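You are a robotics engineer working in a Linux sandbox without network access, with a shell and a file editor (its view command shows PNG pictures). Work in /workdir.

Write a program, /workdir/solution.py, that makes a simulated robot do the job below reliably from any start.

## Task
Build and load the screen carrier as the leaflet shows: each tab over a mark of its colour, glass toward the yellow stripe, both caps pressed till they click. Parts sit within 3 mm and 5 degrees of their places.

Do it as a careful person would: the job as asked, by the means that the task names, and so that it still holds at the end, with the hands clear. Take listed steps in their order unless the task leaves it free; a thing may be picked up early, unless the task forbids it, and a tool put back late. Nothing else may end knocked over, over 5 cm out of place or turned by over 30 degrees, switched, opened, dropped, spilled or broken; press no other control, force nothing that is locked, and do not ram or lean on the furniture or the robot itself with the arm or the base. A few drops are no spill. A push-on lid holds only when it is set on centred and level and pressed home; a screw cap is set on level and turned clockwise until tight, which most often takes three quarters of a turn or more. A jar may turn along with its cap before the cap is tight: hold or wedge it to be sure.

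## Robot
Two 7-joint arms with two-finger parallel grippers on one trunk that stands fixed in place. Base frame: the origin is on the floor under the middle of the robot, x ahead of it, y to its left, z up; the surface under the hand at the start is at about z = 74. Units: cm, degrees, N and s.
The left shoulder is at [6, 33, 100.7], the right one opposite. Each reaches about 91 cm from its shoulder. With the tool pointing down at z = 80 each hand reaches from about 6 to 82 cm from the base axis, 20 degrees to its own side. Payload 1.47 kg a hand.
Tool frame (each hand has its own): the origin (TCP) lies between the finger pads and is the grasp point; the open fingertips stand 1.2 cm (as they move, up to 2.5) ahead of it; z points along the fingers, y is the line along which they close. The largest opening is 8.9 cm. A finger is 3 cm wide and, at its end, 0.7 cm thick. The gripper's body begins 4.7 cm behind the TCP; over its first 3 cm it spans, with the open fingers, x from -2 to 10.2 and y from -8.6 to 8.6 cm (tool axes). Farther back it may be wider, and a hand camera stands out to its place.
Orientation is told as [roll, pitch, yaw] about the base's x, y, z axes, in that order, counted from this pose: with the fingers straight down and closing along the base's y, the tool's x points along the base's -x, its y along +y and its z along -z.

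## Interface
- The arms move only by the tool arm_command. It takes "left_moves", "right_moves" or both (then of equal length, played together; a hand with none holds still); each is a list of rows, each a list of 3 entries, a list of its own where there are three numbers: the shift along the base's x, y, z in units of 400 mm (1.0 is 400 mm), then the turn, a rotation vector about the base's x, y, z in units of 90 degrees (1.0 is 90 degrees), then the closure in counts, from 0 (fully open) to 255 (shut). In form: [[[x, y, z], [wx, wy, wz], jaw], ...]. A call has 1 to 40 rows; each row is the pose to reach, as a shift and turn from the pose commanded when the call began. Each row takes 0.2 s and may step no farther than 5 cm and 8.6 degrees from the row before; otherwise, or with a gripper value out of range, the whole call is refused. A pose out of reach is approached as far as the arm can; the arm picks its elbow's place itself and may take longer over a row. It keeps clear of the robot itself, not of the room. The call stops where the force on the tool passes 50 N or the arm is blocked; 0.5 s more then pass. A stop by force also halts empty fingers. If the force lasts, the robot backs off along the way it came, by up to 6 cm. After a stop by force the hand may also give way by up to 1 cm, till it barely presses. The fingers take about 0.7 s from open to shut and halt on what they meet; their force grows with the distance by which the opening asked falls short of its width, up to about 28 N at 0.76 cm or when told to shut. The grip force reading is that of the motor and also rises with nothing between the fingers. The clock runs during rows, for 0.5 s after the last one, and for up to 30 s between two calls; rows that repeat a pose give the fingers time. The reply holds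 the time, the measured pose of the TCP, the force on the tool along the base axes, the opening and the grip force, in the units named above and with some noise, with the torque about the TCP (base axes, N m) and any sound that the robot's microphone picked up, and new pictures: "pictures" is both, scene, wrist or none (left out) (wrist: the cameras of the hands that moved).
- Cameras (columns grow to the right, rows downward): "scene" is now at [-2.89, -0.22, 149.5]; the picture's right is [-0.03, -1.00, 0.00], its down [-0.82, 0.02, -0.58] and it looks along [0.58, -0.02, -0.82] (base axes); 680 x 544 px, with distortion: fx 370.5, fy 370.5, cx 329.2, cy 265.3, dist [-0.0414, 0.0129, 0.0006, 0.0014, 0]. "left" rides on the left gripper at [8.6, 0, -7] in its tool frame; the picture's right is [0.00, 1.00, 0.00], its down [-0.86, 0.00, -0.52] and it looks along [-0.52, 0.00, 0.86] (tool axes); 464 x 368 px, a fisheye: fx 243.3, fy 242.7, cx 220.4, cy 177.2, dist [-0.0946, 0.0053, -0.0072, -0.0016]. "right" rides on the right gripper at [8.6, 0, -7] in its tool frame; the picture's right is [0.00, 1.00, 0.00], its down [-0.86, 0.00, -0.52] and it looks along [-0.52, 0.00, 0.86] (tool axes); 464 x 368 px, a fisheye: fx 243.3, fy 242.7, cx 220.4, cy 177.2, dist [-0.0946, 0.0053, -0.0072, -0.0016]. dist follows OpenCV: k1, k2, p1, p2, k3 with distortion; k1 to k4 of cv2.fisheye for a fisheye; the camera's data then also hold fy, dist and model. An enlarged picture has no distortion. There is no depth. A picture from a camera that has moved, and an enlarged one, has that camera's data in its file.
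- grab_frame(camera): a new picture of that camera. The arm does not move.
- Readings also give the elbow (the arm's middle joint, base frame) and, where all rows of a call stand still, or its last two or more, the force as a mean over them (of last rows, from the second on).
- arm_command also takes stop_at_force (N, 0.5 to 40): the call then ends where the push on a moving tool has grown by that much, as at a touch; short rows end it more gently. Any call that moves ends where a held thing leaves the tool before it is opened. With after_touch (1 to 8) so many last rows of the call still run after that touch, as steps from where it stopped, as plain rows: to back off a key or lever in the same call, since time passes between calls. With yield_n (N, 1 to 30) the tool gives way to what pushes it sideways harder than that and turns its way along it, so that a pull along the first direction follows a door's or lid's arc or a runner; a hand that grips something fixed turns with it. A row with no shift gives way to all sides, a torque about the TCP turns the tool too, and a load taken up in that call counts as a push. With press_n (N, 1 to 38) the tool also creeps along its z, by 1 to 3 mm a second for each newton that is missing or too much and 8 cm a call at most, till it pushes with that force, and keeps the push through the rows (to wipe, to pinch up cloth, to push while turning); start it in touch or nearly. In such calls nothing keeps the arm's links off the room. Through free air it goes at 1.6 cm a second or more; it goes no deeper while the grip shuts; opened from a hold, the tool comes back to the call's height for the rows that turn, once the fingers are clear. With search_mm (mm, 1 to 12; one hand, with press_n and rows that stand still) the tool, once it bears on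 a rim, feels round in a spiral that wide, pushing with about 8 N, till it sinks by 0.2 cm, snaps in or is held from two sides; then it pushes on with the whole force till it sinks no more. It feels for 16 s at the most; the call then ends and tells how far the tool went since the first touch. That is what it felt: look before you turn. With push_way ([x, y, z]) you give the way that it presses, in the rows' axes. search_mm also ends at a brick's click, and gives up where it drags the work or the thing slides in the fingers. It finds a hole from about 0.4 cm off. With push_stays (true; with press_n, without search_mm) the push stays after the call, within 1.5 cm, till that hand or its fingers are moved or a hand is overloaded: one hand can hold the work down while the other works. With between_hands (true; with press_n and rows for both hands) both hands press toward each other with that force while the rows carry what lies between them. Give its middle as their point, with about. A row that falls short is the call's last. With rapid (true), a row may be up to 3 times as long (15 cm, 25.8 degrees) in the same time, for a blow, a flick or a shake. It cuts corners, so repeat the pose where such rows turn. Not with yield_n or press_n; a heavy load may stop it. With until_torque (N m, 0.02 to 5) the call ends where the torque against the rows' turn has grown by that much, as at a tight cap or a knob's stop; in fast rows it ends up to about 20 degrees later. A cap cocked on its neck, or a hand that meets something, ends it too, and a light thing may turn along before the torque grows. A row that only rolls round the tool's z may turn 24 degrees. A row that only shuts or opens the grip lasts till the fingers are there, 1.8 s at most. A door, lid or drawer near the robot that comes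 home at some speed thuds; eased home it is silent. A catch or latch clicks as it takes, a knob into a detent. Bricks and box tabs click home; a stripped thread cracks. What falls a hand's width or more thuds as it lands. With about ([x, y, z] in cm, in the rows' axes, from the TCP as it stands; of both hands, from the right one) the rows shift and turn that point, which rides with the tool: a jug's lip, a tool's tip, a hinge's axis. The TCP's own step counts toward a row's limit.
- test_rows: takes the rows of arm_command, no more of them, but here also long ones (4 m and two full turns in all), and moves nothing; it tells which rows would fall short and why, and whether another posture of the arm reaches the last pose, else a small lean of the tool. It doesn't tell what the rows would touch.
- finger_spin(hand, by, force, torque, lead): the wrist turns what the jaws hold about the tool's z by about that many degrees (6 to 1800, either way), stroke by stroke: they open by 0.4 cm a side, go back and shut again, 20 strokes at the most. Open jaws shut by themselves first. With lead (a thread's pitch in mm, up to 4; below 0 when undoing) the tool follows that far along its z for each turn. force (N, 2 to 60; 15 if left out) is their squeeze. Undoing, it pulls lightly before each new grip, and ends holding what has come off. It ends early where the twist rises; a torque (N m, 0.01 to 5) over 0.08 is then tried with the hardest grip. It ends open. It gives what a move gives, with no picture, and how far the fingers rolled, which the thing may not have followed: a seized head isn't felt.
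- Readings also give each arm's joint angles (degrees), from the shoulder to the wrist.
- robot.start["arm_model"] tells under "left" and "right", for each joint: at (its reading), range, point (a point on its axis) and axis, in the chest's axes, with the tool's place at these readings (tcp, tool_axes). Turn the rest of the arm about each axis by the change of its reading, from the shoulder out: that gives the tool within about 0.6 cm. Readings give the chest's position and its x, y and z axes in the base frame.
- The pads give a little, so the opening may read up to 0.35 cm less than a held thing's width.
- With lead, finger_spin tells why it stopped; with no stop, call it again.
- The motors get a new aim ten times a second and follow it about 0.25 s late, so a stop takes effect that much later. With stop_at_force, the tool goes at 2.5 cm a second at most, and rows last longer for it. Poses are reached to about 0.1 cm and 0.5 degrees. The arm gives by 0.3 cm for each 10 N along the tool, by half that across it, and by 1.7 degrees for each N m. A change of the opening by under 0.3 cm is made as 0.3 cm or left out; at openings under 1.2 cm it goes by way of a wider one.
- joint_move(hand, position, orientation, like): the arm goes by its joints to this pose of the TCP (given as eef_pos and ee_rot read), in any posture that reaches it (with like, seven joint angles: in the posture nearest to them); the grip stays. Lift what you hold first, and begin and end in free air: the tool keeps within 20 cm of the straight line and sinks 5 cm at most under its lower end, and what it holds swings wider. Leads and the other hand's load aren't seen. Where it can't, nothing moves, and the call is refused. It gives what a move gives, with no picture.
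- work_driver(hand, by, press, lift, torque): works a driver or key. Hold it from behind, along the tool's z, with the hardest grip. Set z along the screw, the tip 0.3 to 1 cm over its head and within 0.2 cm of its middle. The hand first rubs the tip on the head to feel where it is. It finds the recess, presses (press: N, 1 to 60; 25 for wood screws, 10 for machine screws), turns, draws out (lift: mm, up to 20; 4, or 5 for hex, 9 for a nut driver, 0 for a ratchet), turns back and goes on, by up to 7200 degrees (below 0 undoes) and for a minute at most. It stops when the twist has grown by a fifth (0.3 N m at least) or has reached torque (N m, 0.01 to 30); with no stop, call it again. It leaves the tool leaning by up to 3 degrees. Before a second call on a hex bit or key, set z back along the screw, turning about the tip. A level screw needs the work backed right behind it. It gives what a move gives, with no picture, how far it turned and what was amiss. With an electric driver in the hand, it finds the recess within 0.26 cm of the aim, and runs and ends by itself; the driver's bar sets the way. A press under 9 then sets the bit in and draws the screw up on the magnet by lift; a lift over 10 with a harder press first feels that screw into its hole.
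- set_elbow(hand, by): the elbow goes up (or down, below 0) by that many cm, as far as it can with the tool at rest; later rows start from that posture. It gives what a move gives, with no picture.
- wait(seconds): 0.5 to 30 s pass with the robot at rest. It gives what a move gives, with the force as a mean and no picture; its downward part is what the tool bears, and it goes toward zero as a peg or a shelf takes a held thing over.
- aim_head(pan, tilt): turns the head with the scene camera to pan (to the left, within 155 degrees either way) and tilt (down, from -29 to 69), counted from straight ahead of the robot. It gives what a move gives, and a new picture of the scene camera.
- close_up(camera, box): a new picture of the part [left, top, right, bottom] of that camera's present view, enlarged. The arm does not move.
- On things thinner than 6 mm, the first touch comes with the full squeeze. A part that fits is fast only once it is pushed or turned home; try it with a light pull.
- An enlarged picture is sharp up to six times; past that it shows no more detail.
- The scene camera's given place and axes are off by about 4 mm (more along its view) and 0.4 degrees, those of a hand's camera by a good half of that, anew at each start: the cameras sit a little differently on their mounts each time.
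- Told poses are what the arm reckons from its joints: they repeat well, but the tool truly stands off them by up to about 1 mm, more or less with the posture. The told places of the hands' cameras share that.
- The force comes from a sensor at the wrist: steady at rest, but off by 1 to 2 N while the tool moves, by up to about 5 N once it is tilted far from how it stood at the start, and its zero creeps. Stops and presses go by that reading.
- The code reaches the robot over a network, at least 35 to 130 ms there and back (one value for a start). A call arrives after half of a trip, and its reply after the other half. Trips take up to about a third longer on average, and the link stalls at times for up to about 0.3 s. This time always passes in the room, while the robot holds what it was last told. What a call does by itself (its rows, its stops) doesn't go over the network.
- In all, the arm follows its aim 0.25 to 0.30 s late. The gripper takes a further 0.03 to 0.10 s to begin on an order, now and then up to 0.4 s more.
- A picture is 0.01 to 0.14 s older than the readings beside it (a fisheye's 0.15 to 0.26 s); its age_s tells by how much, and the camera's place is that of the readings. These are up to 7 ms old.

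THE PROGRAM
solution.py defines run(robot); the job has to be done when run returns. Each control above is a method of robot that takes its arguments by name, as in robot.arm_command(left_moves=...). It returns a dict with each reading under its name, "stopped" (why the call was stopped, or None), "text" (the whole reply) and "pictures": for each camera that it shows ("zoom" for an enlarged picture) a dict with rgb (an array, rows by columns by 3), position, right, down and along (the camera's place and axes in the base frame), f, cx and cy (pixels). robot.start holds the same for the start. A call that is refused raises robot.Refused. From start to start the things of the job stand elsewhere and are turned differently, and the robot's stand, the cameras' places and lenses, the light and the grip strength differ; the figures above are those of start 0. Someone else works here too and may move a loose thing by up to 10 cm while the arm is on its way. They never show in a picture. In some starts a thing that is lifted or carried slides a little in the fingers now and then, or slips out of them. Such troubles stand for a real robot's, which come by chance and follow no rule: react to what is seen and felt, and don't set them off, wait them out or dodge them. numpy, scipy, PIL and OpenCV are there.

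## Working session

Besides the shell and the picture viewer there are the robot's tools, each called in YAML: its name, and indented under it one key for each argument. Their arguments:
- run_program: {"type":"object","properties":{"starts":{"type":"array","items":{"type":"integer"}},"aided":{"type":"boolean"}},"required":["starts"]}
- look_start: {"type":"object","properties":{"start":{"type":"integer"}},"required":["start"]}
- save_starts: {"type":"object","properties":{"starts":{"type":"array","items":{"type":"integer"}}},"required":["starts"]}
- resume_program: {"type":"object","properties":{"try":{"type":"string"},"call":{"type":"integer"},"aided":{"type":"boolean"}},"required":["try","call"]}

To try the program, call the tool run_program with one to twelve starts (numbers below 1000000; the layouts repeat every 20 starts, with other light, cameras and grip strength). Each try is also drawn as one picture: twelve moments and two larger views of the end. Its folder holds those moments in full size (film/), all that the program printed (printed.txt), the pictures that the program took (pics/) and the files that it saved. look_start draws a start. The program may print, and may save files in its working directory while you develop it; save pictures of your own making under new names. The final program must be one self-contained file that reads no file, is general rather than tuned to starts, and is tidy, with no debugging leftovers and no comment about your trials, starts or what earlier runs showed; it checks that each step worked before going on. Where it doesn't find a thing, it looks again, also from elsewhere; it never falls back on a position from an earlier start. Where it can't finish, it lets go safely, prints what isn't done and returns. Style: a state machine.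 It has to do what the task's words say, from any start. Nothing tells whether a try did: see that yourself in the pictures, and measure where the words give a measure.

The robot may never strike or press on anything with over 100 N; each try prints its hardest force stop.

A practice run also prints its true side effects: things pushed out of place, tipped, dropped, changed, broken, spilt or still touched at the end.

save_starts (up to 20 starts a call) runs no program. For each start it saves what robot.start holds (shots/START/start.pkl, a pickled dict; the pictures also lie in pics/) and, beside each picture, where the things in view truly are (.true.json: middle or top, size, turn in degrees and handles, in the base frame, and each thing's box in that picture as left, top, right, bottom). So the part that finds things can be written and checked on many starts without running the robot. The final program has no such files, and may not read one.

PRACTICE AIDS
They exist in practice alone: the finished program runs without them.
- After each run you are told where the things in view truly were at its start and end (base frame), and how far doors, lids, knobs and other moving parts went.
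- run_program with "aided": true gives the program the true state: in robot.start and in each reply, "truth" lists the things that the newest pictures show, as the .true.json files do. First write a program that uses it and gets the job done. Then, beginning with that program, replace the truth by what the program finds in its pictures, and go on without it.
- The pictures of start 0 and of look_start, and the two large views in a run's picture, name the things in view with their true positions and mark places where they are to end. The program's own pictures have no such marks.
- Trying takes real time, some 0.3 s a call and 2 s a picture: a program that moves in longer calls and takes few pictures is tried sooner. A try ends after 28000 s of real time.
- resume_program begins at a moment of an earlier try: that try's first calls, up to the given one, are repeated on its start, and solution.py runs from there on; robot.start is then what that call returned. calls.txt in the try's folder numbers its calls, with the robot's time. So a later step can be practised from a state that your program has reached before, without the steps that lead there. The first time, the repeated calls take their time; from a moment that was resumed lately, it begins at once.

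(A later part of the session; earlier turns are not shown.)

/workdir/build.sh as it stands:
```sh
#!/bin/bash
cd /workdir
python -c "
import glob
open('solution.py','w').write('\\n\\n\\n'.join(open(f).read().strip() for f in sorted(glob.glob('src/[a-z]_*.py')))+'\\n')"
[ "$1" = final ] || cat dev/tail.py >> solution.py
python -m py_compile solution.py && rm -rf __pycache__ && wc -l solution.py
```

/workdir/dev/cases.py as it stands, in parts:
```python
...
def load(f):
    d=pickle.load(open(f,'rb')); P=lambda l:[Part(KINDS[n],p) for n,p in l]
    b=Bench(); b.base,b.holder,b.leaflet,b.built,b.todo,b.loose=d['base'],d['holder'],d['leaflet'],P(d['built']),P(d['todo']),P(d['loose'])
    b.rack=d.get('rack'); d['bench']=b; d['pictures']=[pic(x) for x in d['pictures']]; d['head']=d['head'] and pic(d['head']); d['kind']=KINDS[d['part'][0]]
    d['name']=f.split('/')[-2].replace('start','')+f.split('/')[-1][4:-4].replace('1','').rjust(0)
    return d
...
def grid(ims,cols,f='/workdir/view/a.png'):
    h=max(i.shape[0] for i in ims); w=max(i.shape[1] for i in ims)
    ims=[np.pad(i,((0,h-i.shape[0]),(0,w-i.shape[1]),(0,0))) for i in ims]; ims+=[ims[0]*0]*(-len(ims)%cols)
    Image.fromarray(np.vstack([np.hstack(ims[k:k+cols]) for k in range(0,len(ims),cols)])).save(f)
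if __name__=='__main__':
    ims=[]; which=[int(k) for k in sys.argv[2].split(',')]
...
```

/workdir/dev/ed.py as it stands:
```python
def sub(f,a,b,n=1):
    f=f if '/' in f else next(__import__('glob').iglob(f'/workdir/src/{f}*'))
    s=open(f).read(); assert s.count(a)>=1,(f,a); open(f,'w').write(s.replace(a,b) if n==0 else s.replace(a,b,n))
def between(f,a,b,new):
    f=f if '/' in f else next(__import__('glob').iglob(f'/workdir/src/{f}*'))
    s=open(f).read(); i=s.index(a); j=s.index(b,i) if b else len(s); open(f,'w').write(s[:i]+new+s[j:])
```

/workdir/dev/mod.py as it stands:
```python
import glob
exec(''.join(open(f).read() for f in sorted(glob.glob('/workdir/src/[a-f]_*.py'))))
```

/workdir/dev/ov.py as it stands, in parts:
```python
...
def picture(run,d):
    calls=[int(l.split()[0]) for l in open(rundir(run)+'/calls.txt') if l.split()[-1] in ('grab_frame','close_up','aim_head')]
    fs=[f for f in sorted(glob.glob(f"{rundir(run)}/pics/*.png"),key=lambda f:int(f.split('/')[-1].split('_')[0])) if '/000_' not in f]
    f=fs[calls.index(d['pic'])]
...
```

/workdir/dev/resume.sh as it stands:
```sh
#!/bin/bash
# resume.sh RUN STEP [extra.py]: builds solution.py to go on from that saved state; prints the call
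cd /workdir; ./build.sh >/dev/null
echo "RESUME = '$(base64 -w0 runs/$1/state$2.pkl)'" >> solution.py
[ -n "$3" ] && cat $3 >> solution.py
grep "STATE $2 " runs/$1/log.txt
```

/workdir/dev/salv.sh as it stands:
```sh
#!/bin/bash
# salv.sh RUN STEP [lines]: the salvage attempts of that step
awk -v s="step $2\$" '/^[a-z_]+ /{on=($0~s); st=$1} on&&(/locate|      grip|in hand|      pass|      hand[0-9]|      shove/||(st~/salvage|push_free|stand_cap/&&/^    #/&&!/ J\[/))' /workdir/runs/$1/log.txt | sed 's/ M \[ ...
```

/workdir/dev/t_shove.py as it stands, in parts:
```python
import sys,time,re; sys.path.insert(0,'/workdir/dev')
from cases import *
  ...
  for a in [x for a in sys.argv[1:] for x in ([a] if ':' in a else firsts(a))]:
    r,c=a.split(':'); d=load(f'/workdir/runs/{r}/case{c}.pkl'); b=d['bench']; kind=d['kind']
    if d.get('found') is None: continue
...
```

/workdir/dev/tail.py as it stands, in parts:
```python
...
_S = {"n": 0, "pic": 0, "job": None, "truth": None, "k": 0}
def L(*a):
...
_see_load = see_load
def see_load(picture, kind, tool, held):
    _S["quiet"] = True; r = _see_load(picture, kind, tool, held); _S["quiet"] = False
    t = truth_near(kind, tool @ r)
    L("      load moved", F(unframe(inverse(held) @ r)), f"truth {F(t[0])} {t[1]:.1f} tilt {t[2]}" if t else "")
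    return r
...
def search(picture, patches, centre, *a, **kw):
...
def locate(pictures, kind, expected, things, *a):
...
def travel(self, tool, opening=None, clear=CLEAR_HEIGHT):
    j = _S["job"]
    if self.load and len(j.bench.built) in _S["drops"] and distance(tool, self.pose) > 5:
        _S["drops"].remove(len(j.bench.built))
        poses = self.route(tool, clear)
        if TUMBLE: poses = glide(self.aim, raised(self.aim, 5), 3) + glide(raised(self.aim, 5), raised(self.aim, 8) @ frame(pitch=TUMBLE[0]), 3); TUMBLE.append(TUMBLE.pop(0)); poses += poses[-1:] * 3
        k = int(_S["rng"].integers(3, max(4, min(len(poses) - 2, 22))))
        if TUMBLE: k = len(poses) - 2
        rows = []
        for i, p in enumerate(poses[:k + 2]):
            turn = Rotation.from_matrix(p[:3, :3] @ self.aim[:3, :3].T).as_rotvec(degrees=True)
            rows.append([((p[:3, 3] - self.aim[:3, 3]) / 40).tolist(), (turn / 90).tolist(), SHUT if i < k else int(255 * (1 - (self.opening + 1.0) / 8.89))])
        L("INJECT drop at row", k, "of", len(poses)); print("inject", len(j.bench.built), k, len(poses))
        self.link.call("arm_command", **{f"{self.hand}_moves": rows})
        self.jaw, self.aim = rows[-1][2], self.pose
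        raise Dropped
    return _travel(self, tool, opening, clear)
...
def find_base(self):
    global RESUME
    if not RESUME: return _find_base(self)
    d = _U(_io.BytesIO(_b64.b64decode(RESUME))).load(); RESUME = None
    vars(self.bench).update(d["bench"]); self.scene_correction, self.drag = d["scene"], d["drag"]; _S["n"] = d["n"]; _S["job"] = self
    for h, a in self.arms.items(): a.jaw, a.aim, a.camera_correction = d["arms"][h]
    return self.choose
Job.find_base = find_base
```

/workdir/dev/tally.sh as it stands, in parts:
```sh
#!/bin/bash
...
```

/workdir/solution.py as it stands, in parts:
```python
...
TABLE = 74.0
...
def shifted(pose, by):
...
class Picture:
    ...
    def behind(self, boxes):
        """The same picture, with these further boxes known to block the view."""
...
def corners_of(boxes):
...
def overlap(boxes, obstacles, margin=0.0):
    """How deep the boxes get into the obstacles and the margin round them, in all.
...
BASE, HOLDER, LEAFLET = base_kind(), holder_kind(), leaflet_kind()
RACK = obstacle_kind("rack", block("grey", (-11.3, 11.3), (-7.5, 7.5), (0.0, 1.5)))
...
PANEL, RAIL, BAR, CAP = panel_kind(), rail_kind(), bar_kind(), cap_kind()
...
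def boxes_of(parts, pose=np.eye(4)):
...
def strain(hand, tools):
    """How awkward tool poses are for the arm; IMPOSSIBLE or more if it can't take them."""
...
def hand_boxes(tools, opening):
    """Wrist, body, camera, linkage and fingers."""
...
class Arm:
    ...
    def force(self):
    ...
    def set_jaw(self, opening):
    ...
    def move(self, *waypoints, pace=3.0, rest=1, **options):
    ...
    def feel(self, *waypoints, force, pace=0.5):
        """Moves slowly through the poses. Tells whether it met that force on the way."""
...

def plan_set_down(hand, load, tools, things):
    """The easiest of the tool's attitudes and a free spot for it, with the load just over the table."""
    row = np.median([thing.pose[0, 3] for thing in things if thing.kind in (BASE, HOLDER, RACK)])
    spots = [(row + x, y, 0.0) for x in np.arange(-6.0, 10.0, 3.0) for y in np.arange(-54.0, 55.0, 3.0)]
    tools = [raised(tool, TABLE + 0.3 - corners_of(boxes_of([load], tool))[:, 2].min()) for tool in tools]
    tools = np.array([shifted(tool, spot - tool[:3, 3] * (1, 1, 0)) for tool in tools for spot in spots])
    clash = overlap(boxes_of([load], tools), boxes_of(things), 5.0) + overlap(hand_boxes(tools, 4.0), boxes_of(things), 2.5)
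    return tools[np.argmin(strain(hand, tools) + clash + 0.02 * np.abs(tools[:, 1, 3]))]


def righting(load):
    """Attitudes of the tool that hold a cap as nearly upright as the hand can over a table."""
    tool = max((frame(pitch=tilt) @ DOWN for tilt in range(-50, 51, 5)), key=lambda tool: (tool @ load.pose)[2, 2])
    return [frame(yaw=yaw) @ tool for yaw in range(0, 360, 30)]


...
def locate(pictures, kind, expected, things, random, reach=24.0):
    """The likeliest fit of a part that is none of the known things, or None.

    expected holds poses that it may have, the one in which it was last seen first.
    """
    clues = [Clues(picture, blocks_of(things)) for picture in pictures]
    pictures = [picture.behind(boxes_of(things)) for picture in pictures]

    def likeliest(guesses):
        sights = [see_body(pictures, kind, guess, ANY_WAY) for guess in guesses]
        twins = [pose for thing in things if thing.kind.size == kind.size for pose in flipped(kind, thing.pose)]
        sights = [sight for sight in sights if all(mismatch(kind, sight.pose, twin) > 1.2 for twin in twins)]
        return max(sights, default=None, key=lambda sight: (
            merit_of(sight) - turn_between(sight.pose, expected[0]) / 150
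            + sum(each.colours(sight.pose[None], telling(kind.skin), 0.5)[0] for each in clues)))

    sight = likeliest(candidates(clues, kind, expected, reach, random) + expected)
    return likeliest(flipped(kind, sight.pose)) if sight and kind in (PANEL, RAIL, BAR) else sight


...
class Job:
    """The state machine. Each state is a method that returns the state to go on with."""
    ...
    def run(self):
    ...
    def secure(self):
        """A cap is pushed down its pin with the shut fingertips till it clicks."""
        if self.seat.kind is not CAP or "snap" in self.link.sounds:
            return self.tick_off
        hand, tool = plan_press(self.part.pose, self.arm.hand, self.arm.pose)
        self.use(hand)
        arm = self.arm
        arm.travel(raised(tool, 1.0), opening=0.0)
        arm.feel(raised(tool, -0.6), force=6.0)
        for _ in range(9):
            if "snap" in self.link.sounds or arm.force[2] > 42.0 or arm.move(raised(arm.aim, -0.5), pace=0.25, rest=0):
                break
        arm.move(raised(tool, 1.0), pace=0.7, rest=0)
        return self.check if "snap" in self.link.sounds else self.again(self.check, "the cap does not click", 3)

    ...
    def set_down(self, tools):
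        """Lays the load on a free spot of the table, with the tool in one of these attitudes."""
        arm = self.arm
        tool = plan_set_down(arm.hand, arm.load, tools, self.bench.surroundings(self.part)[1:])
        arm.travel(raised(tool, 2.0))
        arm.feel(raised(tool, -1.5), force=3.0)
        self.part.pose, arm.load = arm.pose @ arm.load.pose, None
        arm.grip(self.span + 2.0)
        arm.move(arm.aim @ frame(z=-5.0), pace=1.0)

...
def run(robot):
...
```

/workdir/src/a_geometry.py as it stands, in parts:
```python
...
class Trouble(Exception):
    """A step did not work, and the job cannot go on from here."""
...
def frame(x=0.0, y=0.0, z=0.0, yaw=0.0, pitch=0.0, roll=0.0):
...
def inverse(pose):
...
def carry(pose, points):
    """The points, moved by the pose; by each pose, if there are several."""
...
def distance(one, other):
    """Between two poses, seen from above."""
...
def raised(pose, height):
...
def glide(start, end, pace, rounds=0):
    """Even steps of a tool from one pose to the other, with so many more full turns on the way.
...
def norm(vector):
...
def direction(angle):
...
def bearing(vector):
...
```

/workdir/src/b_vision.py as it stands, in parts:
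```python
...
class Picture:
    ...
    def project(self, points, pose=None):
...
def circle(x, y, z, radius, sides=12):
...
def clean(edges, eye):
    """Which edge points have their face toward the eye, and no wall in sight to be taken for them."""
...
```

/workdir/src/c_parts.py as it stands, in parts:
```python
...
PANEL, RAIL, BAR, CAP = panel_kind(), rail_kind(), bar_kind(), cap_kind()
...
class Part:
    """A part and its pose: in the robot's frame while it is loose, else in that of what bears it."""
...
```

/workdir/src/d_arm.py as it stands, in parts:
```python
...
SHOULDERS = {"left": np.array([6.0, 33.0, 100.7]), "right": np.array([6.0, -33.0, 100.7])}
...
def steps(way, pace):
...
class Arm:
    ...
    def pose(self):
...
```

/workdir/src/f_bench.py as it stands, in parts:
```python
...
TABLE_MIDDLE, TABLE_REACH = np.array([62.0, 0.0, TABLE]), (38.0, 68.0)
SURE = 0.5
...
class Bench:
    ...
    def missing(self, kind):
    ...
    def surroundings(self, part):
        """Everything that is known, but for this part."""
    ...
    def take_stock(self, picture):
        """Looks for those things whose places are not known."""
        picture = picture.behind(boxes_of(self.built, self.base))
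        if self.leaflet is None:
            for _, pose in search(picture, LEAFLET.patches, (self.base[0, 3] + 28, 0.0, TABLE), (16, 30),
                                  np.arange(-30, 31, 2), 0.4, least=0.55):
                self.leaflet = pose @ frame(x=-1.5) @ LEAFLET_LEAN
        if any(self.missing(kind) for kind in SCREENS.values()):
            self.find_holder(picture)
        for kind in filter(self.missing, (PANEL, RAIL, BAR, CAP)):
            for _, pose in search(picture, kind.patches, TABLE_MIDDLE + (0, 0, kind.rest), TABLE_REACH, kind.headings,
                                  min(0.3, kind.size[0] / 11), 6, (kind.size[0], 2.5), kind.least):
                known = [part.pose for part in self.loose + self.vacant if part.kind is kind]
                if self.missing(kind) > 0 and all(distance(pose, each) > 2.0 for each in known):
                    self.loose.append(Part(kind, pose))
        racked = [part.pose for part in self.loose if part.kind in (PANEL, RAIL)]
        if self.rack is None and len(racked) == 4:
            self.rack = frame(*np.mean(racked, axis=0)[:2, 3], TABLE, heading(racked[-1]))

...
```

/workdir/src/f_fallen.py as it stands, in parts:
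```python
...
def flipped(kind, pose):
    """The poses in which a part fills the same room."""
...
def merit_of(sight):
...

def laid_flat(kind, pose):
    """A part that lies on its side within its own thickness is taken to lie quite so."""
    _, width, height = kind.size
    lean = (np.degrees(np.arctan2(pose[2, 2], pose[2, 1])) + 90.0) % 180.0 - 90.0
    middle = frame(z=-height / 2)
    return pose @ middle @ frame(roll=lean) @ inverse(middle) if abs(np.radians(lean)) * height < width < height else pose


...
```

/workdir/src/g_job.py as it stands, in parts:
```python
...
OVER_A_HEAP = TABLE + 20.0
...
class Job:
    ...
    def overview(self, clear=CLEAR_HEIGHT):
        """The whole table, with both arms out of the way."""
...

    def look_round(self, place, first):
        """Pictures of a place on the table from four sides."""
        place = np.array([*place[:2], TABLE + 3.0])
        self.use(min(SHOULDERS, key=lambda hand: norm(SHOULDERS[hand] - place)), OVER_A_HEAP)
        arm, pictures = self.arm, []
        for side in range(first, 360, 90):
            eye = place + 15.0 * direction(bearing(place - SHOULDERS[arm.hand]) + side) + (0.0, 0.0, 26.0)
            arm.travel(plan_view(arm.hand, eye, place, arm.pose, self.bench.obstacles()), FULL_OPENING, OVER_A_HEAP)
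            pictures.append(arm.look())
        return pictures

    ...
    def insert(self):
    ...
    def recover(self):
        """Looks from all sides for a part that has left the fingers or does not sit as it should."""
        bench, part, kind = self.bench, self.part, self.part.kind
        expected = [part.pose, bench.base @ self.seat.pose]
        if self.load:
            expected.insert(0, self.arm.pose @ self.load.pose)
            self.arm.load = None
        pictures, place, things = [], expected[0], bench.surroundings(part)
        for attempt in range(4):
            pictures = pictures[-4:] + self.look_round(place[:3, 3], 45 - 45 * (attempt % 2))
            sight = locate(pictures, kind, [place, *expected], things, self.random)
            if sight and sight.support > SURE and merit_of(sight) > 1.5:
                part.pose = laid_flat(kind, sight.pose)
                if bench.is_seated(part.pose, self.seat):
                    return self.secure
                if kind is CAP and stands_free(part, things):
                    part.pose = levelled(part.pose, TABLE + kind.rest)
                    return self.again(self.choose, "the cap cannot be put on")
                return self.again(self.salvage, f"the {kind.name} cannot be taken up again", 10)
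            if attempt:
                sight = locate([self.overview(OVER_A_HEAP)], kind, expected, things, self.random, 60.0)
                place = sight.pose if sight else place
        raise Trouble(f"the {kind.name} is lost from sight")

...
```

View /workdir/view/a.png

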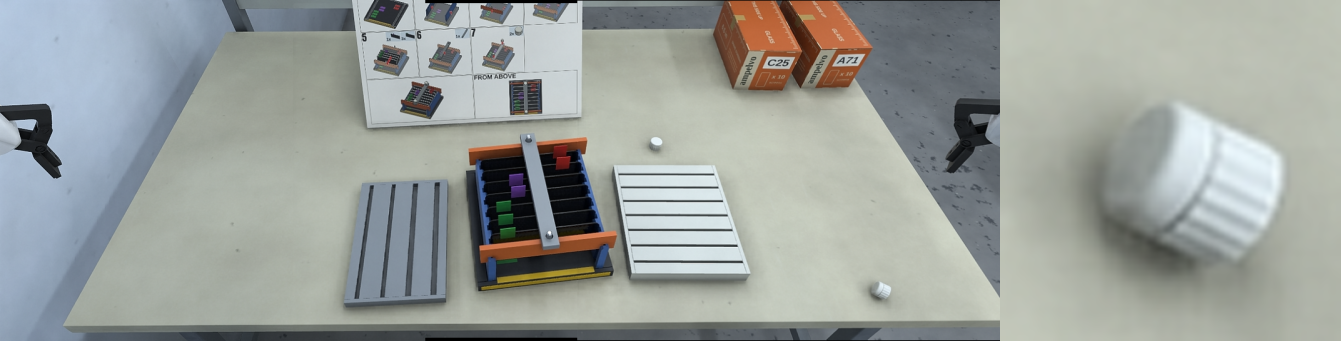

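```bash
cd /workdir && export OMP_NUM_THREADS=1 OPENBLAS_NUM_THREADS=1 && cat > /tmp/e.py <<'E'
import sys; sys.path.insert(0,'/workdir/dev')
from ed import *
between('g_job','        pictures, place, things = [], expected[0]','                part.pose = laid_flat','''        pictures, place, things = [], expected[0], bench.surroundings(part)
        scale = 0.55 if kind is CAP else 1.0
        for attempt in range(4):
            if attempt > 1 or kind is CAP:
                place = spot(self.overview(OVER_A_HEAP), kind, expected, things, self.random)
            pictures = pictures[-4:] + self.look_round(place[:3, 3], 45 - 45 * (attempt % 2), scale)
            sight = locate(pictures, kind, [place, *expected], things, self.random, 24.0 * scale ** 2)
            if sight and sight.support > SURE and merit_of(sight) > 1.5:
''')
between('g_job','            if attempt:\n                sight = locate([self.over','        raise Trouble(f"the {kind.name} is lost','')
sub('g_job','def look_round(self, place, first):','def look_round(self, place, first, scale):')
sub('g_job','eye = place + 15.0 * direction(bearing(place - SHOULDERS[arm.hand]) + side) + (0.0, 0.0, 26.0)','eye = place + scale * (15.0 * direction(bearing(place - SHOULDERS[arm.hand]) + side) + (0.0, 0.0, 26.0))')
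sub('f_fallen','def laid_flat(','''def spot(picture, kind, expected, things, random):
    """Roughly where a picture of the whole table shows the part, or else where it was last seen."""
    if kind is CAP:
        known = [thing.pose for thing in things if thing.kind is kind]
        return next((pose for pose in search_table(picture, kind) if is_new(pose, known)), expected[0])
    sight = locate([picture], kind, expected, things, random, 60.0)
    return sight.pose if sight else expected[0]


def laid_flat(''')
sub('f_bench','def see_load(','''def search_table(picture, kind):
    """The poses in which parts of this kind seem to stand waiting."""
    return [pose for _, pose in search(picture, kind.patches, TABLE_MIDDLE + (0, 0, kind.rest), TABLE_REACH, kind.headings,
                                       min(0.3, kind.size[0] / 11), 6, (kind.size[0], 2.5), kind.least)]


def is_new(pose, known):
    return all(distance(pose, each) > 2.0 for each in known)


def see_load(''')
between('f_bench','            for _, pose in search(picture, kind.patches, TABLE_MIDDLE','        racked =','''            for pose in search_table(picture, kind):
                known = [part.pose for part in self.loose + self.vacant if part.kind is kind]
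                if self.missing(kind) > 0 and is_new(pose, known):
                    self.loose.append(Part(kind, pose))
''')
sub('/workdir/dev/tail.py','''poses = glide(self.aim, raised(self.aim, 5), 3) + glide(raised(self.aim, 5), raised(self.aim, 8) @ frame(pitch=TUMBLE[0]), 3);''','''poses = steps([self.aim, raised(self.aim, 5), raised(self.aim, 8) @ frame(pitch=TUMBLE[0]), raised(self.aim, -1) @ frame(pitch=TUMBLE[0])], 3);''')
E
python /tmp/e.py && cat > /tmp/x.py <<'E'
DROP_STEPS = lambda rng: [12, 13]
STOP_AFTER = 99
TUMBLE = [75]
_lf = laid_flat
def laid_flat(kind, pose):
    if abs(pose[2, 2]) < 0.5 and not _S.get("flip"):
        _S["flip"] = 1; L("FLIP"); return flipped(kind, pose)[2]
    return _lf(kind, pose)
E
bash dev/resume.sh 028_start40 12 /tmp/x.py
```

```text
STATE 12 call 223
```

resume_program:
  try: "028_start40"
  call: 223
  aided: true

```text
start 40: the program ran to its end; ended at 1068 s after 252 calls; force stops 3, the hardest at 50 N; side effects: none; picture: runs/033_start40/film.png
truly, at the start (base frame, cm): carrier base middle [49.6, -5.1, 74.8], turned -83.0 degrees; ribbed side panel middle [45.8, 22.2, 77.8], turned -87.0 degrees; notched cross rail middle [46.2, 15.0, 77.3], turned 3.0 degrees; ribbed side panel middle [46.0, 18.5, 77.8], turned -87.0 degrees; notched cross rail middle [46.4, 11.2, 77.3], turned 3.0 degrees; keeper bar middle [54.6, 35.8, 74.5], turned 98.0 degrees; green-tabbed screen middle [52.2, -28.6, 78.9], turned -91.0 degrees; green-tabbed screen middle [43.5, -28.5, 78.9], turned -91.0 degrees; green-tabbed screen middle [58.0, -28.7, 78.9], turned 89.0 degrees; purple-tabbed screen middle [40.6, -28.5, 79.0], turned -91.0 degrees; purple-tabbed screen middle [49.3, -28.6, 79.0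], turned 89.0 degrees; red-tabbed screen middle [46.4, -28.5, 79.1], turned -91.0 degrees; red-tabbed screen middle [55.1, -28.6, 79.1], turned -91.0 degrees; locking cap middle [59.6, -42.6, 74.8], turned -136.0 degrees; locking cap middle [66.4, -28.7, 74.8], turned 134.0 degrees; slotted screen holder middle [49.3, -28.6, 75.1], turned -91.0 degrees
truly, at the end (base frame, cm): carrier base middle [49.5, -5.1, 74.8], turned -83.0 degrees; ribbed side panel middle [50.6, -13.4, 77.9], turned 97.0 degrees; notched cross rail middle [40.3, -6.2, 82.6], turned -83.0 degrees; ribbed side panel middle [48.6, 3.2, 77.9], turned -83.0 degrees; notched cross rail middle [59.0, -3.9, 82.6], turned 97.0 degrees; keeper bar middle [49.6, -5.1, 83.7], turned -83.0 degrees; green-tabbed screen middle [44.8, -5.8, 79.9], turned -83.0 degrees; green-tabbed screen middle [42.4, -6.1, 79.9], turned -83.0 degrees; green-tabbed screen middle [47.1, -5.5, 79.9], turned -83.0 degrees; purple-tabbed screen middle [49.6, -5.2, 80.0], turned -83.0 degrees; purple-tabbed screen middle [51.9, -4.9, 80.0], turned -83.0 degrees; red-tabbed screen middle [54.3, -4.6, 80.1], turned -83.0 degrees; red-tabbed screen middle [56.7, -4.3, 80.1], turned -83.0 degrees; locking cap middle [40.3, -6.2, 85.1], turned -16.0 degrees; locking cap middle [59.0, -3.9, 85.1], turned 156.0 degrees; slotted screen holder middle [49.3, -28.6, 75.1], turned -91.0 degrees
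inject 12 16 18
again: 12 the cap cannot be taken up again
again: 12 the cap cannot be taken up again
again: 12 the cap cannot be taken up again
again: 12 the cap cannot be taken up again
again: 12 the cap cannot be put on
again: 12 the cap does not click
inject 13 16 18
again: 13 the cap cannot be taken up again
again: 13 the cap cannot be put on
The carrier is built and loaded.
```

```bash
cd /workdir && export OMP_NUM_THREADS=1 OPENBLAS_NUM_THREADS=1 && bash dev/tally.sh 033; bash dev/salv.sh 033_start40 12 30;  bash dev/salv.sh 033_start40 13 12; cat > dev/capshow.py <<'E'
import sys; sys.path.insert(0,'/workdir/dev')
from cases import *
def tile(p,pose,size=160,dots=True,r=2.2):
    c=carry(pose,[(0,0,-.85)]); s=size/2/(r*p.focal[0]/norm(c[0]-p.pose[:3,3])); o=p.project(c)[0]
    im=cv2.warpAffine(p.rgb.astype(np.uint8),np.c_[np.eye(2)*s,size/2-s*o],(size,size),flags=cv2.INTER_CUBIC)
    e=CAP.contour; e=e[clean(e,carry(inverse(pose),p.pose[:3,3]))]
    if dots:
        for x,y in (p.project(carry(pose,e[:,:3]))-o)*s+size/2: cv2.circle(im,(int(x+.5),int(y+.5)),0,(255,0,0),-1)
    return im
if __name__=='__main__':
    ims=[]
    for a in sys.argv[1:]:
        r,cs=a.split(':')
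        for c in cs.split(','):
            d=load(f'/workdir/runs/{r}/case{c}.pkl')
            ims+=[tile(p,d['found']) for p in d['pictures'][-4:]]; cv2.putText(ims[-4],c,(4,16),0,.55,(255,0,255),2)
    grid(ims,8)
E
python dev/capshow.py 033_start40:$(ls runs/033_start40 | grep -o '^case[0-9]*' | sed s/case// | sort -n | head -8 | paste -sd,)
```

```text
033_40: |12 I r sc10.7 U r sc6.6 U r sc12.1 U r sc4.7 U r nc|13 I r sc11.5 U r|14 DONE
 locate case1 sup 0.85 of 275 at [61.5 -39.4 74.0 -52.5 4.6 179.6] truth [1.32 3.46 -0.04] tilt 0 own 175
 grip right c10.7 span 2.2 ov 0.0 tip [0.8 0.0 -1.1] dir [0.7 0.0 0.7] at [61.05 -38.79 76.90] [0.4 -0.5 -0.8]
 #251 r n2 [61.04 -38.76 76.93] [0.3 40.0 127.6] F [1.6 0.0 -1.2] o 2.2 
 #255 r n7 [43.44 -47.99 77.19] [0.0 -50.3 0.1] F [2.8 -1.0 -3.0] o 2.2 saf3.0 row 4 : STOP
 #256 r n2 [43.40 -48.02 77.17] [0.0 -50.2 0.1] F [3.1 -1.0 -2.4] o 4.15 
 #257 r n6 [39.59 -48.01 80.37] [-0.1 -50.3 0.2] F [3.0 -1.5 -3.2] o 4.15 
 locate case2 sup 0.49 of 281 at [48.7 -47.9 75.1 79.8 21.3 108.0] truth [0.24 -0.08 0.32] tilt 85 own 107
 locate case3 sup 0.61 of 441 at [48.9 -48.0 75.1 -115.5 -6.4 -86.9] truth [-0.09 -0.08 0.02] tilt 85 own 87
 grip right c6.6 span 2.2 ov 0.0 tip [0.0 0.8 -0.9] dir [0.0 1.0 -0.0] at [48.14 -47.48 76.72] [0.0 -0.1 -1.0]
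 #294 r n2 [48.18 -47.50 76.88] [6.6 3.4 154.9] F [-0.1 0.2 0.0] o 2.17 
 #297 r n7 [43.40 -45.03 77.02] [0.2 -49.3 30.0] F [2.9 -1.6 -3.4] o 2.17 saf3.0 row 5 : force passed its limit at 50 N (the readings are f 
 #298 r n2 [43.43 -45.10 77.02] [0.2 -49.4 30.2] F [2.8 -1.7 -2.7] o 4.12 
 #299 r n6 [40.16 -46.94 80.27] [0.1 -49.4 30.2] F [3.6 -1.7 -2.5] o 4.15 
 locate case4 sup 0.83 of 291 at [43.2 -45.1 74.0 1.6 2.1 179.9] truth [0.12 -0.16 0] tilt 180 own 178
 grip right c12.1 span 2.2 ov 0.0 tip [0.5 -0.5 -1.1] dir [0.5 -0.5 0.7] at [42.58 -45.77 76.81] [0.5 0.5 -0.7]
 #315 r n1 [40.30 -48.36 80.41] [-2.1 43.4 -134.8] F [2.3 -1.6 -1.7] o 3.72 
 #317 r n2 [42.55 -45.87 76.88] [-2.0 43.5 -134.7] F [2.6 -1.3 -1.7] o 2.17 
 #321 r n7 [43.48 -48.03 76.91] [0.0 -48.0 -0.1] F [4.3 -1.0 -0.1] o 2.17 saf3.0 row 5 : force passed its limit at 50 N (the readings are f 
 #322 r n2 [43.45 -48.01 76.78] [0.0 -48.0 -0.1] F [3.2 -1.1 -2.1] o 3.07 row 1 : force passed its limit at 50 N (the readings are f 
 #323 r n6 [39.81 -48.02 80.21] [0.0 -48.7 0.0] F [3.2 -1.3 -3.0] o 4.15 
 locate case5 sup 0.64 of 230 at [46.4 -48.2 75.2 -19.8 85.5 -20.3] truth [0.02 0.12 0.10] tilt 85 own 86
 grip right c4.7 span 2.2 ov 0.0 tip [0.3 -0.0 -1.9] dir [0.9 -0.0 -0.5] at [45.61 -48.17 76.95] [-0.4 -0.0 -0.9]
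 #339 r n1 [47.79 -48.07 81.54] [1.5 -25.8 179.6] F [-0.3 1.1 0.7] o 3.69 
 #341 r n2 [45.64 -48.23 77.01] [1.5 -25.8 179.6] F [-0.5 1.0 0.7] o 2.2 
 #344 r n7 [49.39 35.97 76.78] [0.2 49.9 -89.8] F [2.3 -1.1 -0.7] o 2.17 saf3.0 row 5 : STOP
 #345 r n2 [49.38 35.98 76.77] [0.2 49.9 -89.8] F [2.1 -1.1 -1.4] o 4.19 
 #346 r n6 [49.29 32.12 79.94] [0.2 49.9 -89.8] F [1.7 -0.8 -1.5] o 4.19 
 locate case6 sup 0.72 of 171 at [49.3 38.0 75.5 -2.3 -2.0 -0.3] truth [0 0.07 0.11] tilt 0 own 2
 locate case7 sup 0.80 of 283 at [48.4 34.9 73.9 49.6 -0.1 -178.6] truth [0.08 0.02 -0.01] tilt 180 own 179
 grip left c11.5 span 2.2 ov 0.0 tip [-0.4 0.7 -0.9] dir [-0.2 0.4 0.9] at [48.32 35.23 76.97] [0.2 -0.5 -0.9]
 #425 l n1 [47.63 37.49 81.37] [0.5 28.6 110.0] F [0.5 -0.8 0.8] o 3.69 
 #427 l n2 [48.43 35.22 76.95] [0.5 28.6 110.0] F [0.0 -1.2 1.5] o 2.2 
 #430 l n7 [43.48 33.00 77.17] [-0.2 -50.0 -150.4] F [-0.1 -1.3 1.8] o 2.2 saf3.0 row 5 : STOP
 #431 l n2 [43.48 33.00 77.16] [-0.2 -50.0 -150.4] F [0.3 -1.0 0.7] o 4.15 
 #432 l n6 [46.76 34.93 80.39] [-0.2 -50.0 -150.4] F [0.1 -1.2 0.7] o 4.15 
 locate case8 sup 0.71 of 172 at [43.8 33.5 75.6 4.3 1.2 -0.0] truth [0 0 0.09] tilt 0 own 1
```

View /workdir/view/a.png

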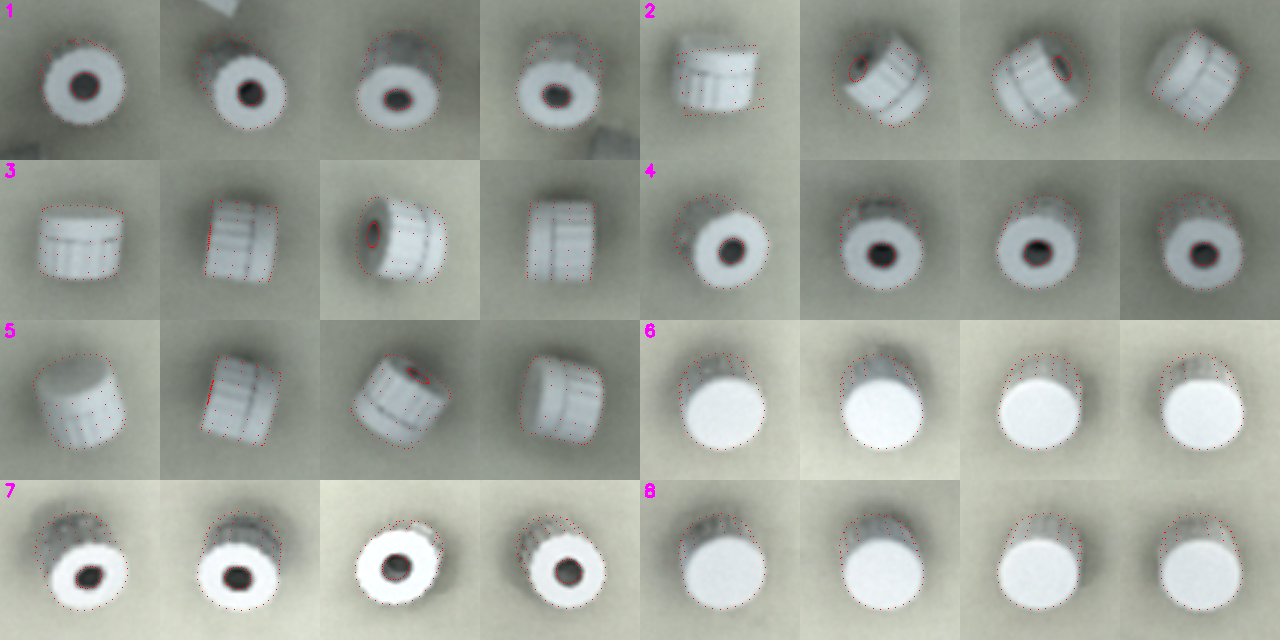

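```bash
cd /workdir && awk '/^align cap step 12/{on=1} /^STATE 13/{on=0} on' runs/033_start40/log.txt | grep -v "fit[0-9]* pic.*group\|held truth" | sed 's/ M \[[^]]*\]//; s/ t[0-9]* / /; s/J\[[^]]*\]//; s/  */ /g' | cut -c1-170 | head -50
```

```text
align cap step 12
INJECT drop at row 16 of 18
 #233 r n18 [59.46 -42.68 77.67] [0.1 75.3 60.1] F [1.7 1.6 -3.1] o 3.13 
recover cap step 12
 #234 r n24 [36.00 -57.00 101.97] [0.0 -0.2 139.9] F [-0.5 0.1 0.2] o 3.13 
 #235 aim_head {'pan': 0.0, 'tilt': 48.0} 
 search pic238 cap 0.6s 1.03[66.2 -28.8 0.0]
 #239 set_elbow {'hand': 'right', 'by': 20.0} [36.05 -56.99 101.96] 
 #240 r n17 [57.11 -39.04 84.57] [15.0 -0.2 168.8] F [-0.1 -0.4 0.5] o 8.87 
 #242 r n26 [56.91 -46.28 86.46] [-7.8 -13.2 -70.5] F [-0.2 0.5 0.3] o 8.87 
 #244 r n25 [57.76 -41.88 96.63] [-4.3 -23.3 122.0] F [-0.3 -0.5 0.1] o 8.87 
 #245 r n15 [58.15 -40.08 86.45] [7.6 -13.0 47.9] F [0.4 -0.7 0.0] o 8.87 
 #247 r n18 [61.13 -40.71 86.44] [-7.6 -13.3 109.6] F [-0.1 -0.9 0.1] o 8.87 
 locate case1 sup 0.85 of 275 at [61.5 -39.4 74.0 -52.5 4.6 179.6] truth [1.32 3.46 -0.04] tilt 0 own 175
!! AGAIN the cap cannot be taken up again
salvage cap step 12
 grip right c10.7 span 2.2 ov 0.0 tip [0.8 0.0 -1.1] dir [0.7 0.0 0.7] at [61.05 -38.79 76.90] [0.4 -0.5 -0.8]
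 #249 r n14 [59.14 -36.19 80.70] [0.4 40.0 127.7] F [1.3 -0.3 -1.3] o 3.69 
 #250 r n14 [61.07 -38.80 76.87] [0.3 40.0 127.6] F [1.7 -0.1 -0.9] o 3.69 {'stop_at_force': 3.5} row 14 (right hand): force changed by as much as was asked; the comman 
 #251 r n2 [61.04 -38.76 76.93] [0.3 40.0 127.6] F [1.6 0.0 -1.2] o 2.2 
 #252 r n14 [61.06 -38.74 83.92] [0.3 40.0 127.6] F [1.1 0.0 -1.9] o 2.2 {'stop_at_force': 9.0} 
stand_cap cap step 12
 #253 r n23 [47.81 -45.74 91.50] [36.5 -29.3 -68.3] F [2.5 -1.3 -2.7] o 2.2 
 #254 r n14 [43.41 -47.98 78.27] [0.0 -50.3 0.1] F [3.1 -1.6 -2.9] o 2.2 
 #255 r n7 [43.44 -47.99 77.19] [0.0 -50.3 0.1] F [2.8 -1.0 -3.0] o 2.2 {'stop_at_force': 3.0} row 4 (right hand): force changed by as much as was asked; the command 
 #256 r n2 [43.40 -48.02 77.17] [0.0 -50.2 0.1] F [3.1 -1.0 -2.4] o 4.15 
 #257 r n6 [39.59 -48.01 80.37] [-0.1 -50.3 0.2] F [3.0 -1.5 -3.2] o 4.15 
recover cap step 12
 #258 set_elbow {'hand': 'right', 'by': 20.0} [39.61 -48.01 80.39] 
 #259 r n29 [36.23 -56.53 101.91] [-1.8 1.5 132.9] F [-0.3 0.2 -0.1] o 4.15 OOR 
 #260 r n5 [36.25 -56.50 101.86] [-1.8 1.5 132.8] F [0.1 0.2 -0.2] o 4.15 OOR 
 #261 r n2 [36.20 -56.50 104.19] [-1.8 1.5 132.8] F [0.1 -0.1 -0.3] o 4.15 
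 #262 joint_move {'hand': 'right', 'position': [36.0, -57.0, 104.2], 'orientation': [0.0, 0.0, 140.0], 'like': [-38.65980825409009, 20.0, 0.0, 100.0, 0.0, 75.189471673479
 #263 r n3 [35.91 -56.99 101.99] [0.2 0.2 140.1] F [-0.2 -0.1 0.0] o 4.15 
 #264 aim_head {'pan': 0.0, 'tilt': 48.0} 
 search pic267 cap 0.5s 1.03[66.2 -28.8 0.0]
 #268 r n13 [45.10 -43.23 84.55] [15.1 -0.1 159.6] F [-0.7 0.2 0.2] o 8.87 
 #270 r n26 [43.76 -50.42 86.52] [-7.4 -12.8 -79.4] F [-0.5 0.0 0.1] o 8.87 
 #272 r n25 [45.31 -46.29 96.69] [-4.1 -23.0 112.7] F [0.4 -0.8 -0.2] o 8.87 
 #273 r n15 [46.03 -44.48 86.50] [7.8 -12.9 38.8] F [0.2 -0.6 -0.1] o 8.87 
 #275 r n18 [48.86 -45.58 86.47] [-7.3 -12.9 100.4] F [0.4 -0.5 0.1] o 8.87 
 locate case2 sup 0.49 of 281 at [48.7 -47.9 75.1 79.8 21.3 108.0] truth [0.24 -0.08 0.32] tilt 85 own 107
 #277 r n14 [35.95 -57.00 102.01] [0.1 -0.1 140.0] F [-0.3 0.2 0.3] o 8.87 
 #278 aim_head {'pan': 0.0, 'tilt': 48.0} 
 search pic281 cap 0.6s 1.03[66.2 -28.8 0.0]
 #282 r n12 [42.27 -46.53 84.31] [0.4 0.2 159.4] F [0.0 0.3 0.0] o 8.87 
 #284 r n22 [45.68 -49.81 86.76] [0.4 -15.0 -110.6] F [-0.3 0.4 0.1] o 8.87 
 #286 r n16 [38.55 -52.02 82.64] [15.8 14.4 -106.5] F [0.6 -1.0 -0.5] o 8.87 
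 #288 set_elbow {'hand': 'right', 'by': 20.0} [38.56 -52.02 82.65] 
 #289 r n27 [46.29 -46.71 96.52] [-4.8 -8.0 83.5] F [0.1 -0.2 -0.3] o 8.87 
```

```bash
cd /workdir && awk '/^insert cap step 12/{on=1} /^STATE 13/{on=0} on' runs/033_start40/log.txt | grep -v "fit[0-9]* pic.*group\|held truth" | sed 's/ M \[[^]]*\]//; s/ t[0-9]* / /; s/J\[[^]]*\]//; s/  */ /g; s/(.*hand): force changed.*/STOP/' | cut -c1-150 | head -44
```

```text
insert cap step 12
 #372 r n3 [58.82 -4.39 88.83] [0.1 0.0 82.0] F [0.0 -0.2 0.4] o 2.17 
 #373 r n7 [58.83 -4.24 86.99] [-0.1 -0.1 82.1] F [-0.8 -0.1 6.2] o 2.17 {'stop_at_force': 10.0} 
 short ok
release cap step 12
 #374 r n2 [58.84 -4.29 86.98] [0.0 -0.1 82.1] F [-0.1 0.0 0.5] o 3.25 
 #375 r n3 [58.81 -4.32 89.52] [-0.1 -0.1 82.1] F [-0.4 -0.2 0.3] o 3.25 
check cap step 12
 #376 r n3 [58.83 -4.24 92.58] [0.1 -0.2 82.0] F [0.0 -0.4 0.9] o 8.87 
 fit7 pic377 cap sup 0.91 of 32 moved [0.01 -0.00 0.09 -0.00 0.20 -0.00] at [58.78 -4.17 86.09 7.01] truth [0.14 0.16 -0.04] -31.0 tilt 0
secure cap step 12
 #378 r n6 [58.85 -4.33 89.53] [0.3 -0.2 74.9] F [-0.1 0.1 0.5] o 0.0 
 #379 r n4 [58.88 -4.34 88.51] [0.3 -0.1 74.9] F [-0.5 0.1 1.1] o 0.0 {'stop_at_force': 6.0} row 4 STOP
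 #380 r n2 [58.92 -4.31 88.50] [0.1 -0.3 74.9] F [-1.1 -0.4 7.4] o 0.0 
 #381 r n2 [59.06 -4.27 88.45] [-0.2 -0.5 74.9] F [-1.9 -1.9 14.2] o 0.0 
 #382 r n2 [59.19 -4.18 88.47] [-0.4 -0.7 74.9] F [-2.0 -2.5 20.5] o 0.0 
 #383 r n2 [59.28 -4.14 88.40] [-0.7 -0.9 74.9] F [-1.7 -2.2 24.6] o 0.0 
 #384 r n2 [59.37 -4.08 88.34] [-1.0 -0.9 74.9] F [-2.7 -2.7 30.6] o 0.0 
 #385 r n2 [59.53 -4.04 88.35] [-1.3 -1.0 74.9] F [-2.6 -3.5 36.4] o 0.0 
 #386 r n2 [59.66 -4.00 88.33] [-1.6 -1.2 74.9] F [-2.6 -3.6 42.7] o 0.0 
 #387 r n7 [58.84 -4.37 89.42] [0.1 -0.2 74.9] F [0.0 0.0 0.7] o 0.0 
!! AGAIN the cap does not click
check cap step 12
 #388 r n3 [58.83 -4.40 92.51] [0.0 -0.2 75.0] F [0.4 -0.2 0.9] o 8.87 
 fit9 pic389 cap sup 0.94 of 32 moved [-0.03 -0.00 -0.10 0.00 0.10 0.00] at [58.75 -4.11 85.90 7.00] truth [0.16 0.10 0.05] -31.0 tilt 0
secure cap step 12
 #390 r n3 [58.79 -4.42 89.45] [0.1 -0.1 75.0] F [0.4 0.5 0.8] o 0.0 
 #391 r n4 [58.92 -4.35 88.37] [0.1 -0.2 75.0] F [0.0 -0.4 1.5] o 0.0 {'stop_at_force': 6.0} row 4 STOP
 #392 r n2 [58.91 -4.32 88.36] [-0.2 -0.4 75.0] F [-0.6 -0.4 7.7] o 0.0 
 #393 r n2 [58.96 -4.16 88.35] [-0.4 -0.5 75.0] F [-2.6 -0.9 14.3] o 0.0 
 #394 r n2 [59.12 -4.10 88.35] [-0.6 -0.6 75.0] F [-3.1 -2.2 20.6] o 0.0 
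 #395 r n2 [59.24 -4.10 88.34] [-0.8 -0.8 75.0] F [-3.7 -2.3 27.0] o 0.0 ['heard: snap']
 #396 r n5 [58.85 -4.34 89.52] [0.0 -0.2 75.0] F [-0.1 -0.5 0.8] o 0.0 
check cap step 12
 #397 r n3 [58.86 -4.34 92.49] [0.1 -0.3 75.0] F [-0.1 -0.4 0.6] o 8.87 
 fit11 pic398 cap sup 0.94 of 32 moved [-0.02 -0.01 0.01 0.00 0.06 -0.00] at [58.77 -4.12 86.01 7.02] truth [0.15 0.20 -0.06] -31.0 tilt 0
secure cap step 12
```

```bash
cd /workdir && export OMP_NUM_THREADS=1 OPENBLAS_NUM_THREADS=1 && cat > /tmp/e.py <<'E'
import sys; sys.path.insert(0,'/workdir/dev')
from ed import *
sub('f_bench','def search_table(picture, kind):','def search_table(picture, kind, least):')
sub('f_bench','(kind.size[0], 2.5), kind.least)]','(kind.size[0], 2.5), least)]')
sub('f_bench','search_table(picture, kind):\n                known','search_table(picture, kind, kind.least):\n                known')
sub('f_fallen','''        return next((pose for pose in search_table(picture, kind) if is_new(pose, known)), expected[0])''','''        poses = search_table(picture.behind(boxes_of(things)), kind, 0.55)
        return next((pose for pose in poses if is_new(pose, known)), expected[0])''')
sub('f_fallen','if sight and kind in (PANEL, RAIL, BAR) else sight','if sight and not kind.is_screen else sight')
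sub('g_job','''            if "snap" in self.link.sounds or arm.force[2] > 42.0 or arm.move(raised(arm.aim, -0.5), pace=0.25, rest=0):
                break''','''            deeper = shifted(arm.aim, (*(tool - arm.pose)[:2, 3], -0.5))
            if "snap" in self.link.sounds or arm.force[2] > 42.0 or arm.move(deeper, pace=0.3, rest=0):
                break''')
sub('g_job','''        tool = plan_set_down(arm.hand, arm.load, tools, self.bench.surroundings(self.part)[1:])
        arm.travel(raised(tool, 2.0))
        arm.feel(raised(tool, -1.5), force=3.0)''','''        tool = plan_set_down(arm, tools, self.bench.surroundings(self.part)[1:])
        arm.travel(raised(tool, 1.5))
        arm.feel(raised(tool, -1.0), force=3.0, pace=0.12)''')
between('e_rescue','def plan_set_down','def righting','''def plan_set_down(arm, tools, things):
    """The easiest of the tool's attitudes and a free spot for it, with the load just over the table."""
    row = np.median([thing.pose[0, 3] for thing in things if thing.kind in (BASE, HOLDER, RACK)])
    spots = [(row + x, y, 0.0) for x in np.arange(-3.0, 13.0, 3.0) for y in np.arange(-48.0, 49.0, 3.0)]
    tools = [raised(tool, TABLE + 0.3 - corners_of(boxes_of([arm.load], tool))[:, 2].min()) for tool in tools]
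    tools = np.array([shifted(tool, spot - tool[:3, 3] * (1, 1, 0)) for tool in tools for spot in spots])
    obstacles = boxes_of(things)
    clash = overlap(boxes_of([arm.load], tools), obstacles, 5.0) + overlap(hand_boxes(tools, 4.0), obstacles, 2.5)
    return tools[np.argmin(strain(arm.hand, tools) + clash + 0.05 * norm((tools - arm.pose)[:, :3, 3]))]


''')
sub('/workdir/dev/tail.py','''    return self.choose
Job.find_base''','''    if not DROPPED: return self.choose
    name, pose, last, _S["n"] = DROPPED
    self.seat = self.bench.todo[0]; self.part = min((p for p in self.bench.loose if p.kind.name == name), key=lambda p: distance(p.pose, np.array(pose)))
    self.part.pose = np.array(last)
    for a in self.arms.values(): a.aim = a.pose; a.set_jaw(a.opening)
    self.arm = self.arms["right"]
    return self.recover
DROPPED = None
Job.find_base''')
E
python /tmp/e.py && cat > dev/redrop.py <<'E'
# redrop.py RUN CASE: builds solution.py to go on right after the drop before that case
import sys,re,pickle,subprocess
r,c=sys.argv[1:3]; d=pickle.load(open(f'/workdir/runs/{r}/case{c}.pkl','rb')); step=len(d['built'])
n=None; last=None
for l in open(f'/workdir/runs/{r}/log.txt'):
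    m=re.match(r'\s+#(\d+)',l)
    if m: last=int(m[1])
    if l.startswith('recover'): n=last
    if f'locate case{c} ' in l: break
st=pickle.load
import io
class U(pickle.Unpickler):
    def persistent_load(s,p): return p
loose=U(open(f'/workdir/runs/{r}/state{step}.pkl','rb')).load()['bench']['loose']
import numpy as np
own=max((p for p in loose if p[1]==d['part'][0]),key=lambda p:min([np.linalg.norm((p[2]-q)[:2,3]) for k,q in d['loose'] if k==p[1]],default=0))
open('/tmp/x.py','w').write(f"DROP_STEPS = lambda rng: []\nSTOP_AFTER = {step+1}\nDROPPED = {(d['part'][0],own[2].tolist(),d['last_seen'].tolist(),n)}\n")
subprocess.run(['bash','/workdir/dev/resume.sh',r,str(step),'/tmp/x.py'],stdout=subprocess.DEVNULL); print('call',n)
E
python dev/redrop.py 031_start60 3
```

```text
call 264
```

resume_program:
  try: "031_start60"
  call: 264
  aided: true

```text
start 60: the program ran to its end; ended at 888 s after 89 calls; force stops 0; side effects: none; picture: runs/034_start60/film.png
truly, at the start (base frame, cm): carrier base middle [49.6, -5.1, 74.8], turned -83.0 degrees; ribbed side panel middle [45.8, 22.3, 77.8], turned -87.0 degrees; notched cross rail middle [46.2, 15.0, 77.3], turned 3.0 degrees; ribbed side panel middle [46.0, 18.5, 77.8], turned -87.0 degrees; notched cross rail middle [46.4, 11.2, 77.3], turned 3.0 degrees; keeper bar middle [54.6, 35.8, 74.5], turned 98.0 degrees; green-tabbed screen middle [52.2, -28.6, 78.9], turned -91.0 degrees; green-tabbed screen middle [43.5, -28.5, 78.9], turned -91.0 degrees; green-tabbed screen middle [58.0, -28.6, 78.9], turned 89.0 degrees; purple-tabbed screen middle [40.6, -28.5, 79.0], turned -91.0 degrees; purple-tabbed screen middle [49.3, -28.6, 79.0], turned 89.0 degrees; red-tabbed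 screen middle [46.4, -28.5, 79.1], turned -91.0 degrees; red-tabbed screen middle [55.1, -28.6, 79.1], turned -91.0 degrees; locking cap middle [59.6, -42.6, 74.8], turned -136.0 degrees; locking cap middle [66.4, -28.7, 74.8], turned 134.0 degrees; slotted panel holder middle [46.1, 16.9, 74.7], turned -87.0 degrees
truly, at the end (base frame, cm): carrier base middle [44.0, -4.4, 74.8], turned -106.0 degrees; ribbed side panel middle [41.7, -12.3, 77.9], turned 74.0 degrees; notched cross rail middle [54.1, -6.7, 83.2], turned 79.0 degrees; ribbed side panel middle [46.3, 3.7, 77.9], turned -106.0 degrees; notched cross rail middle [35.0, -1.6, 82.6], turned -106.0 degrees; keeper bar middle [54.6, 35.8, 74.5], turned 98.0 degrees; green-tabbed screen middle [52.2, -28.6, 78.9], turned -91.0 degrees; green-tabbed screen middle [43.5, -28.5, 78.9], turned -90.0 degrees; green-tabbed screen middle [41.3, -15.4, 77.6], turned -11.0 degrees; purple-tabbed screen middle [44.0, -4.3, 80.0], turned -106.0 degrees; purple-tabbed screen middle [46.3, -4.9, 80.0], turned -106.0 degrees; red-tabbed screen middle [48.6, -5.6, 80.1], turned -106.0 degrees; red-tabbed screen middle [51.0, -6.2, 80.1], turned -106.0 degrees; locking cap middle [59.6, -42.6, 74.8], turned -136.0 degrees; locking cap middle [66.4, -28.7, 74.8], turned 134.0 degrees; slotted screen holder middle [49.3, -28.6, 75.1], turned -91.0 degrees
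again: 8 the green screen cannot be taken up again
again: 8 the green screen cannot be taken up again
again: 8 the green screen cannot be taken up again
Stopped because the green screen is lost from sight. Not done: green screen, green screen, green screen, keeper bar, cap, cap
```

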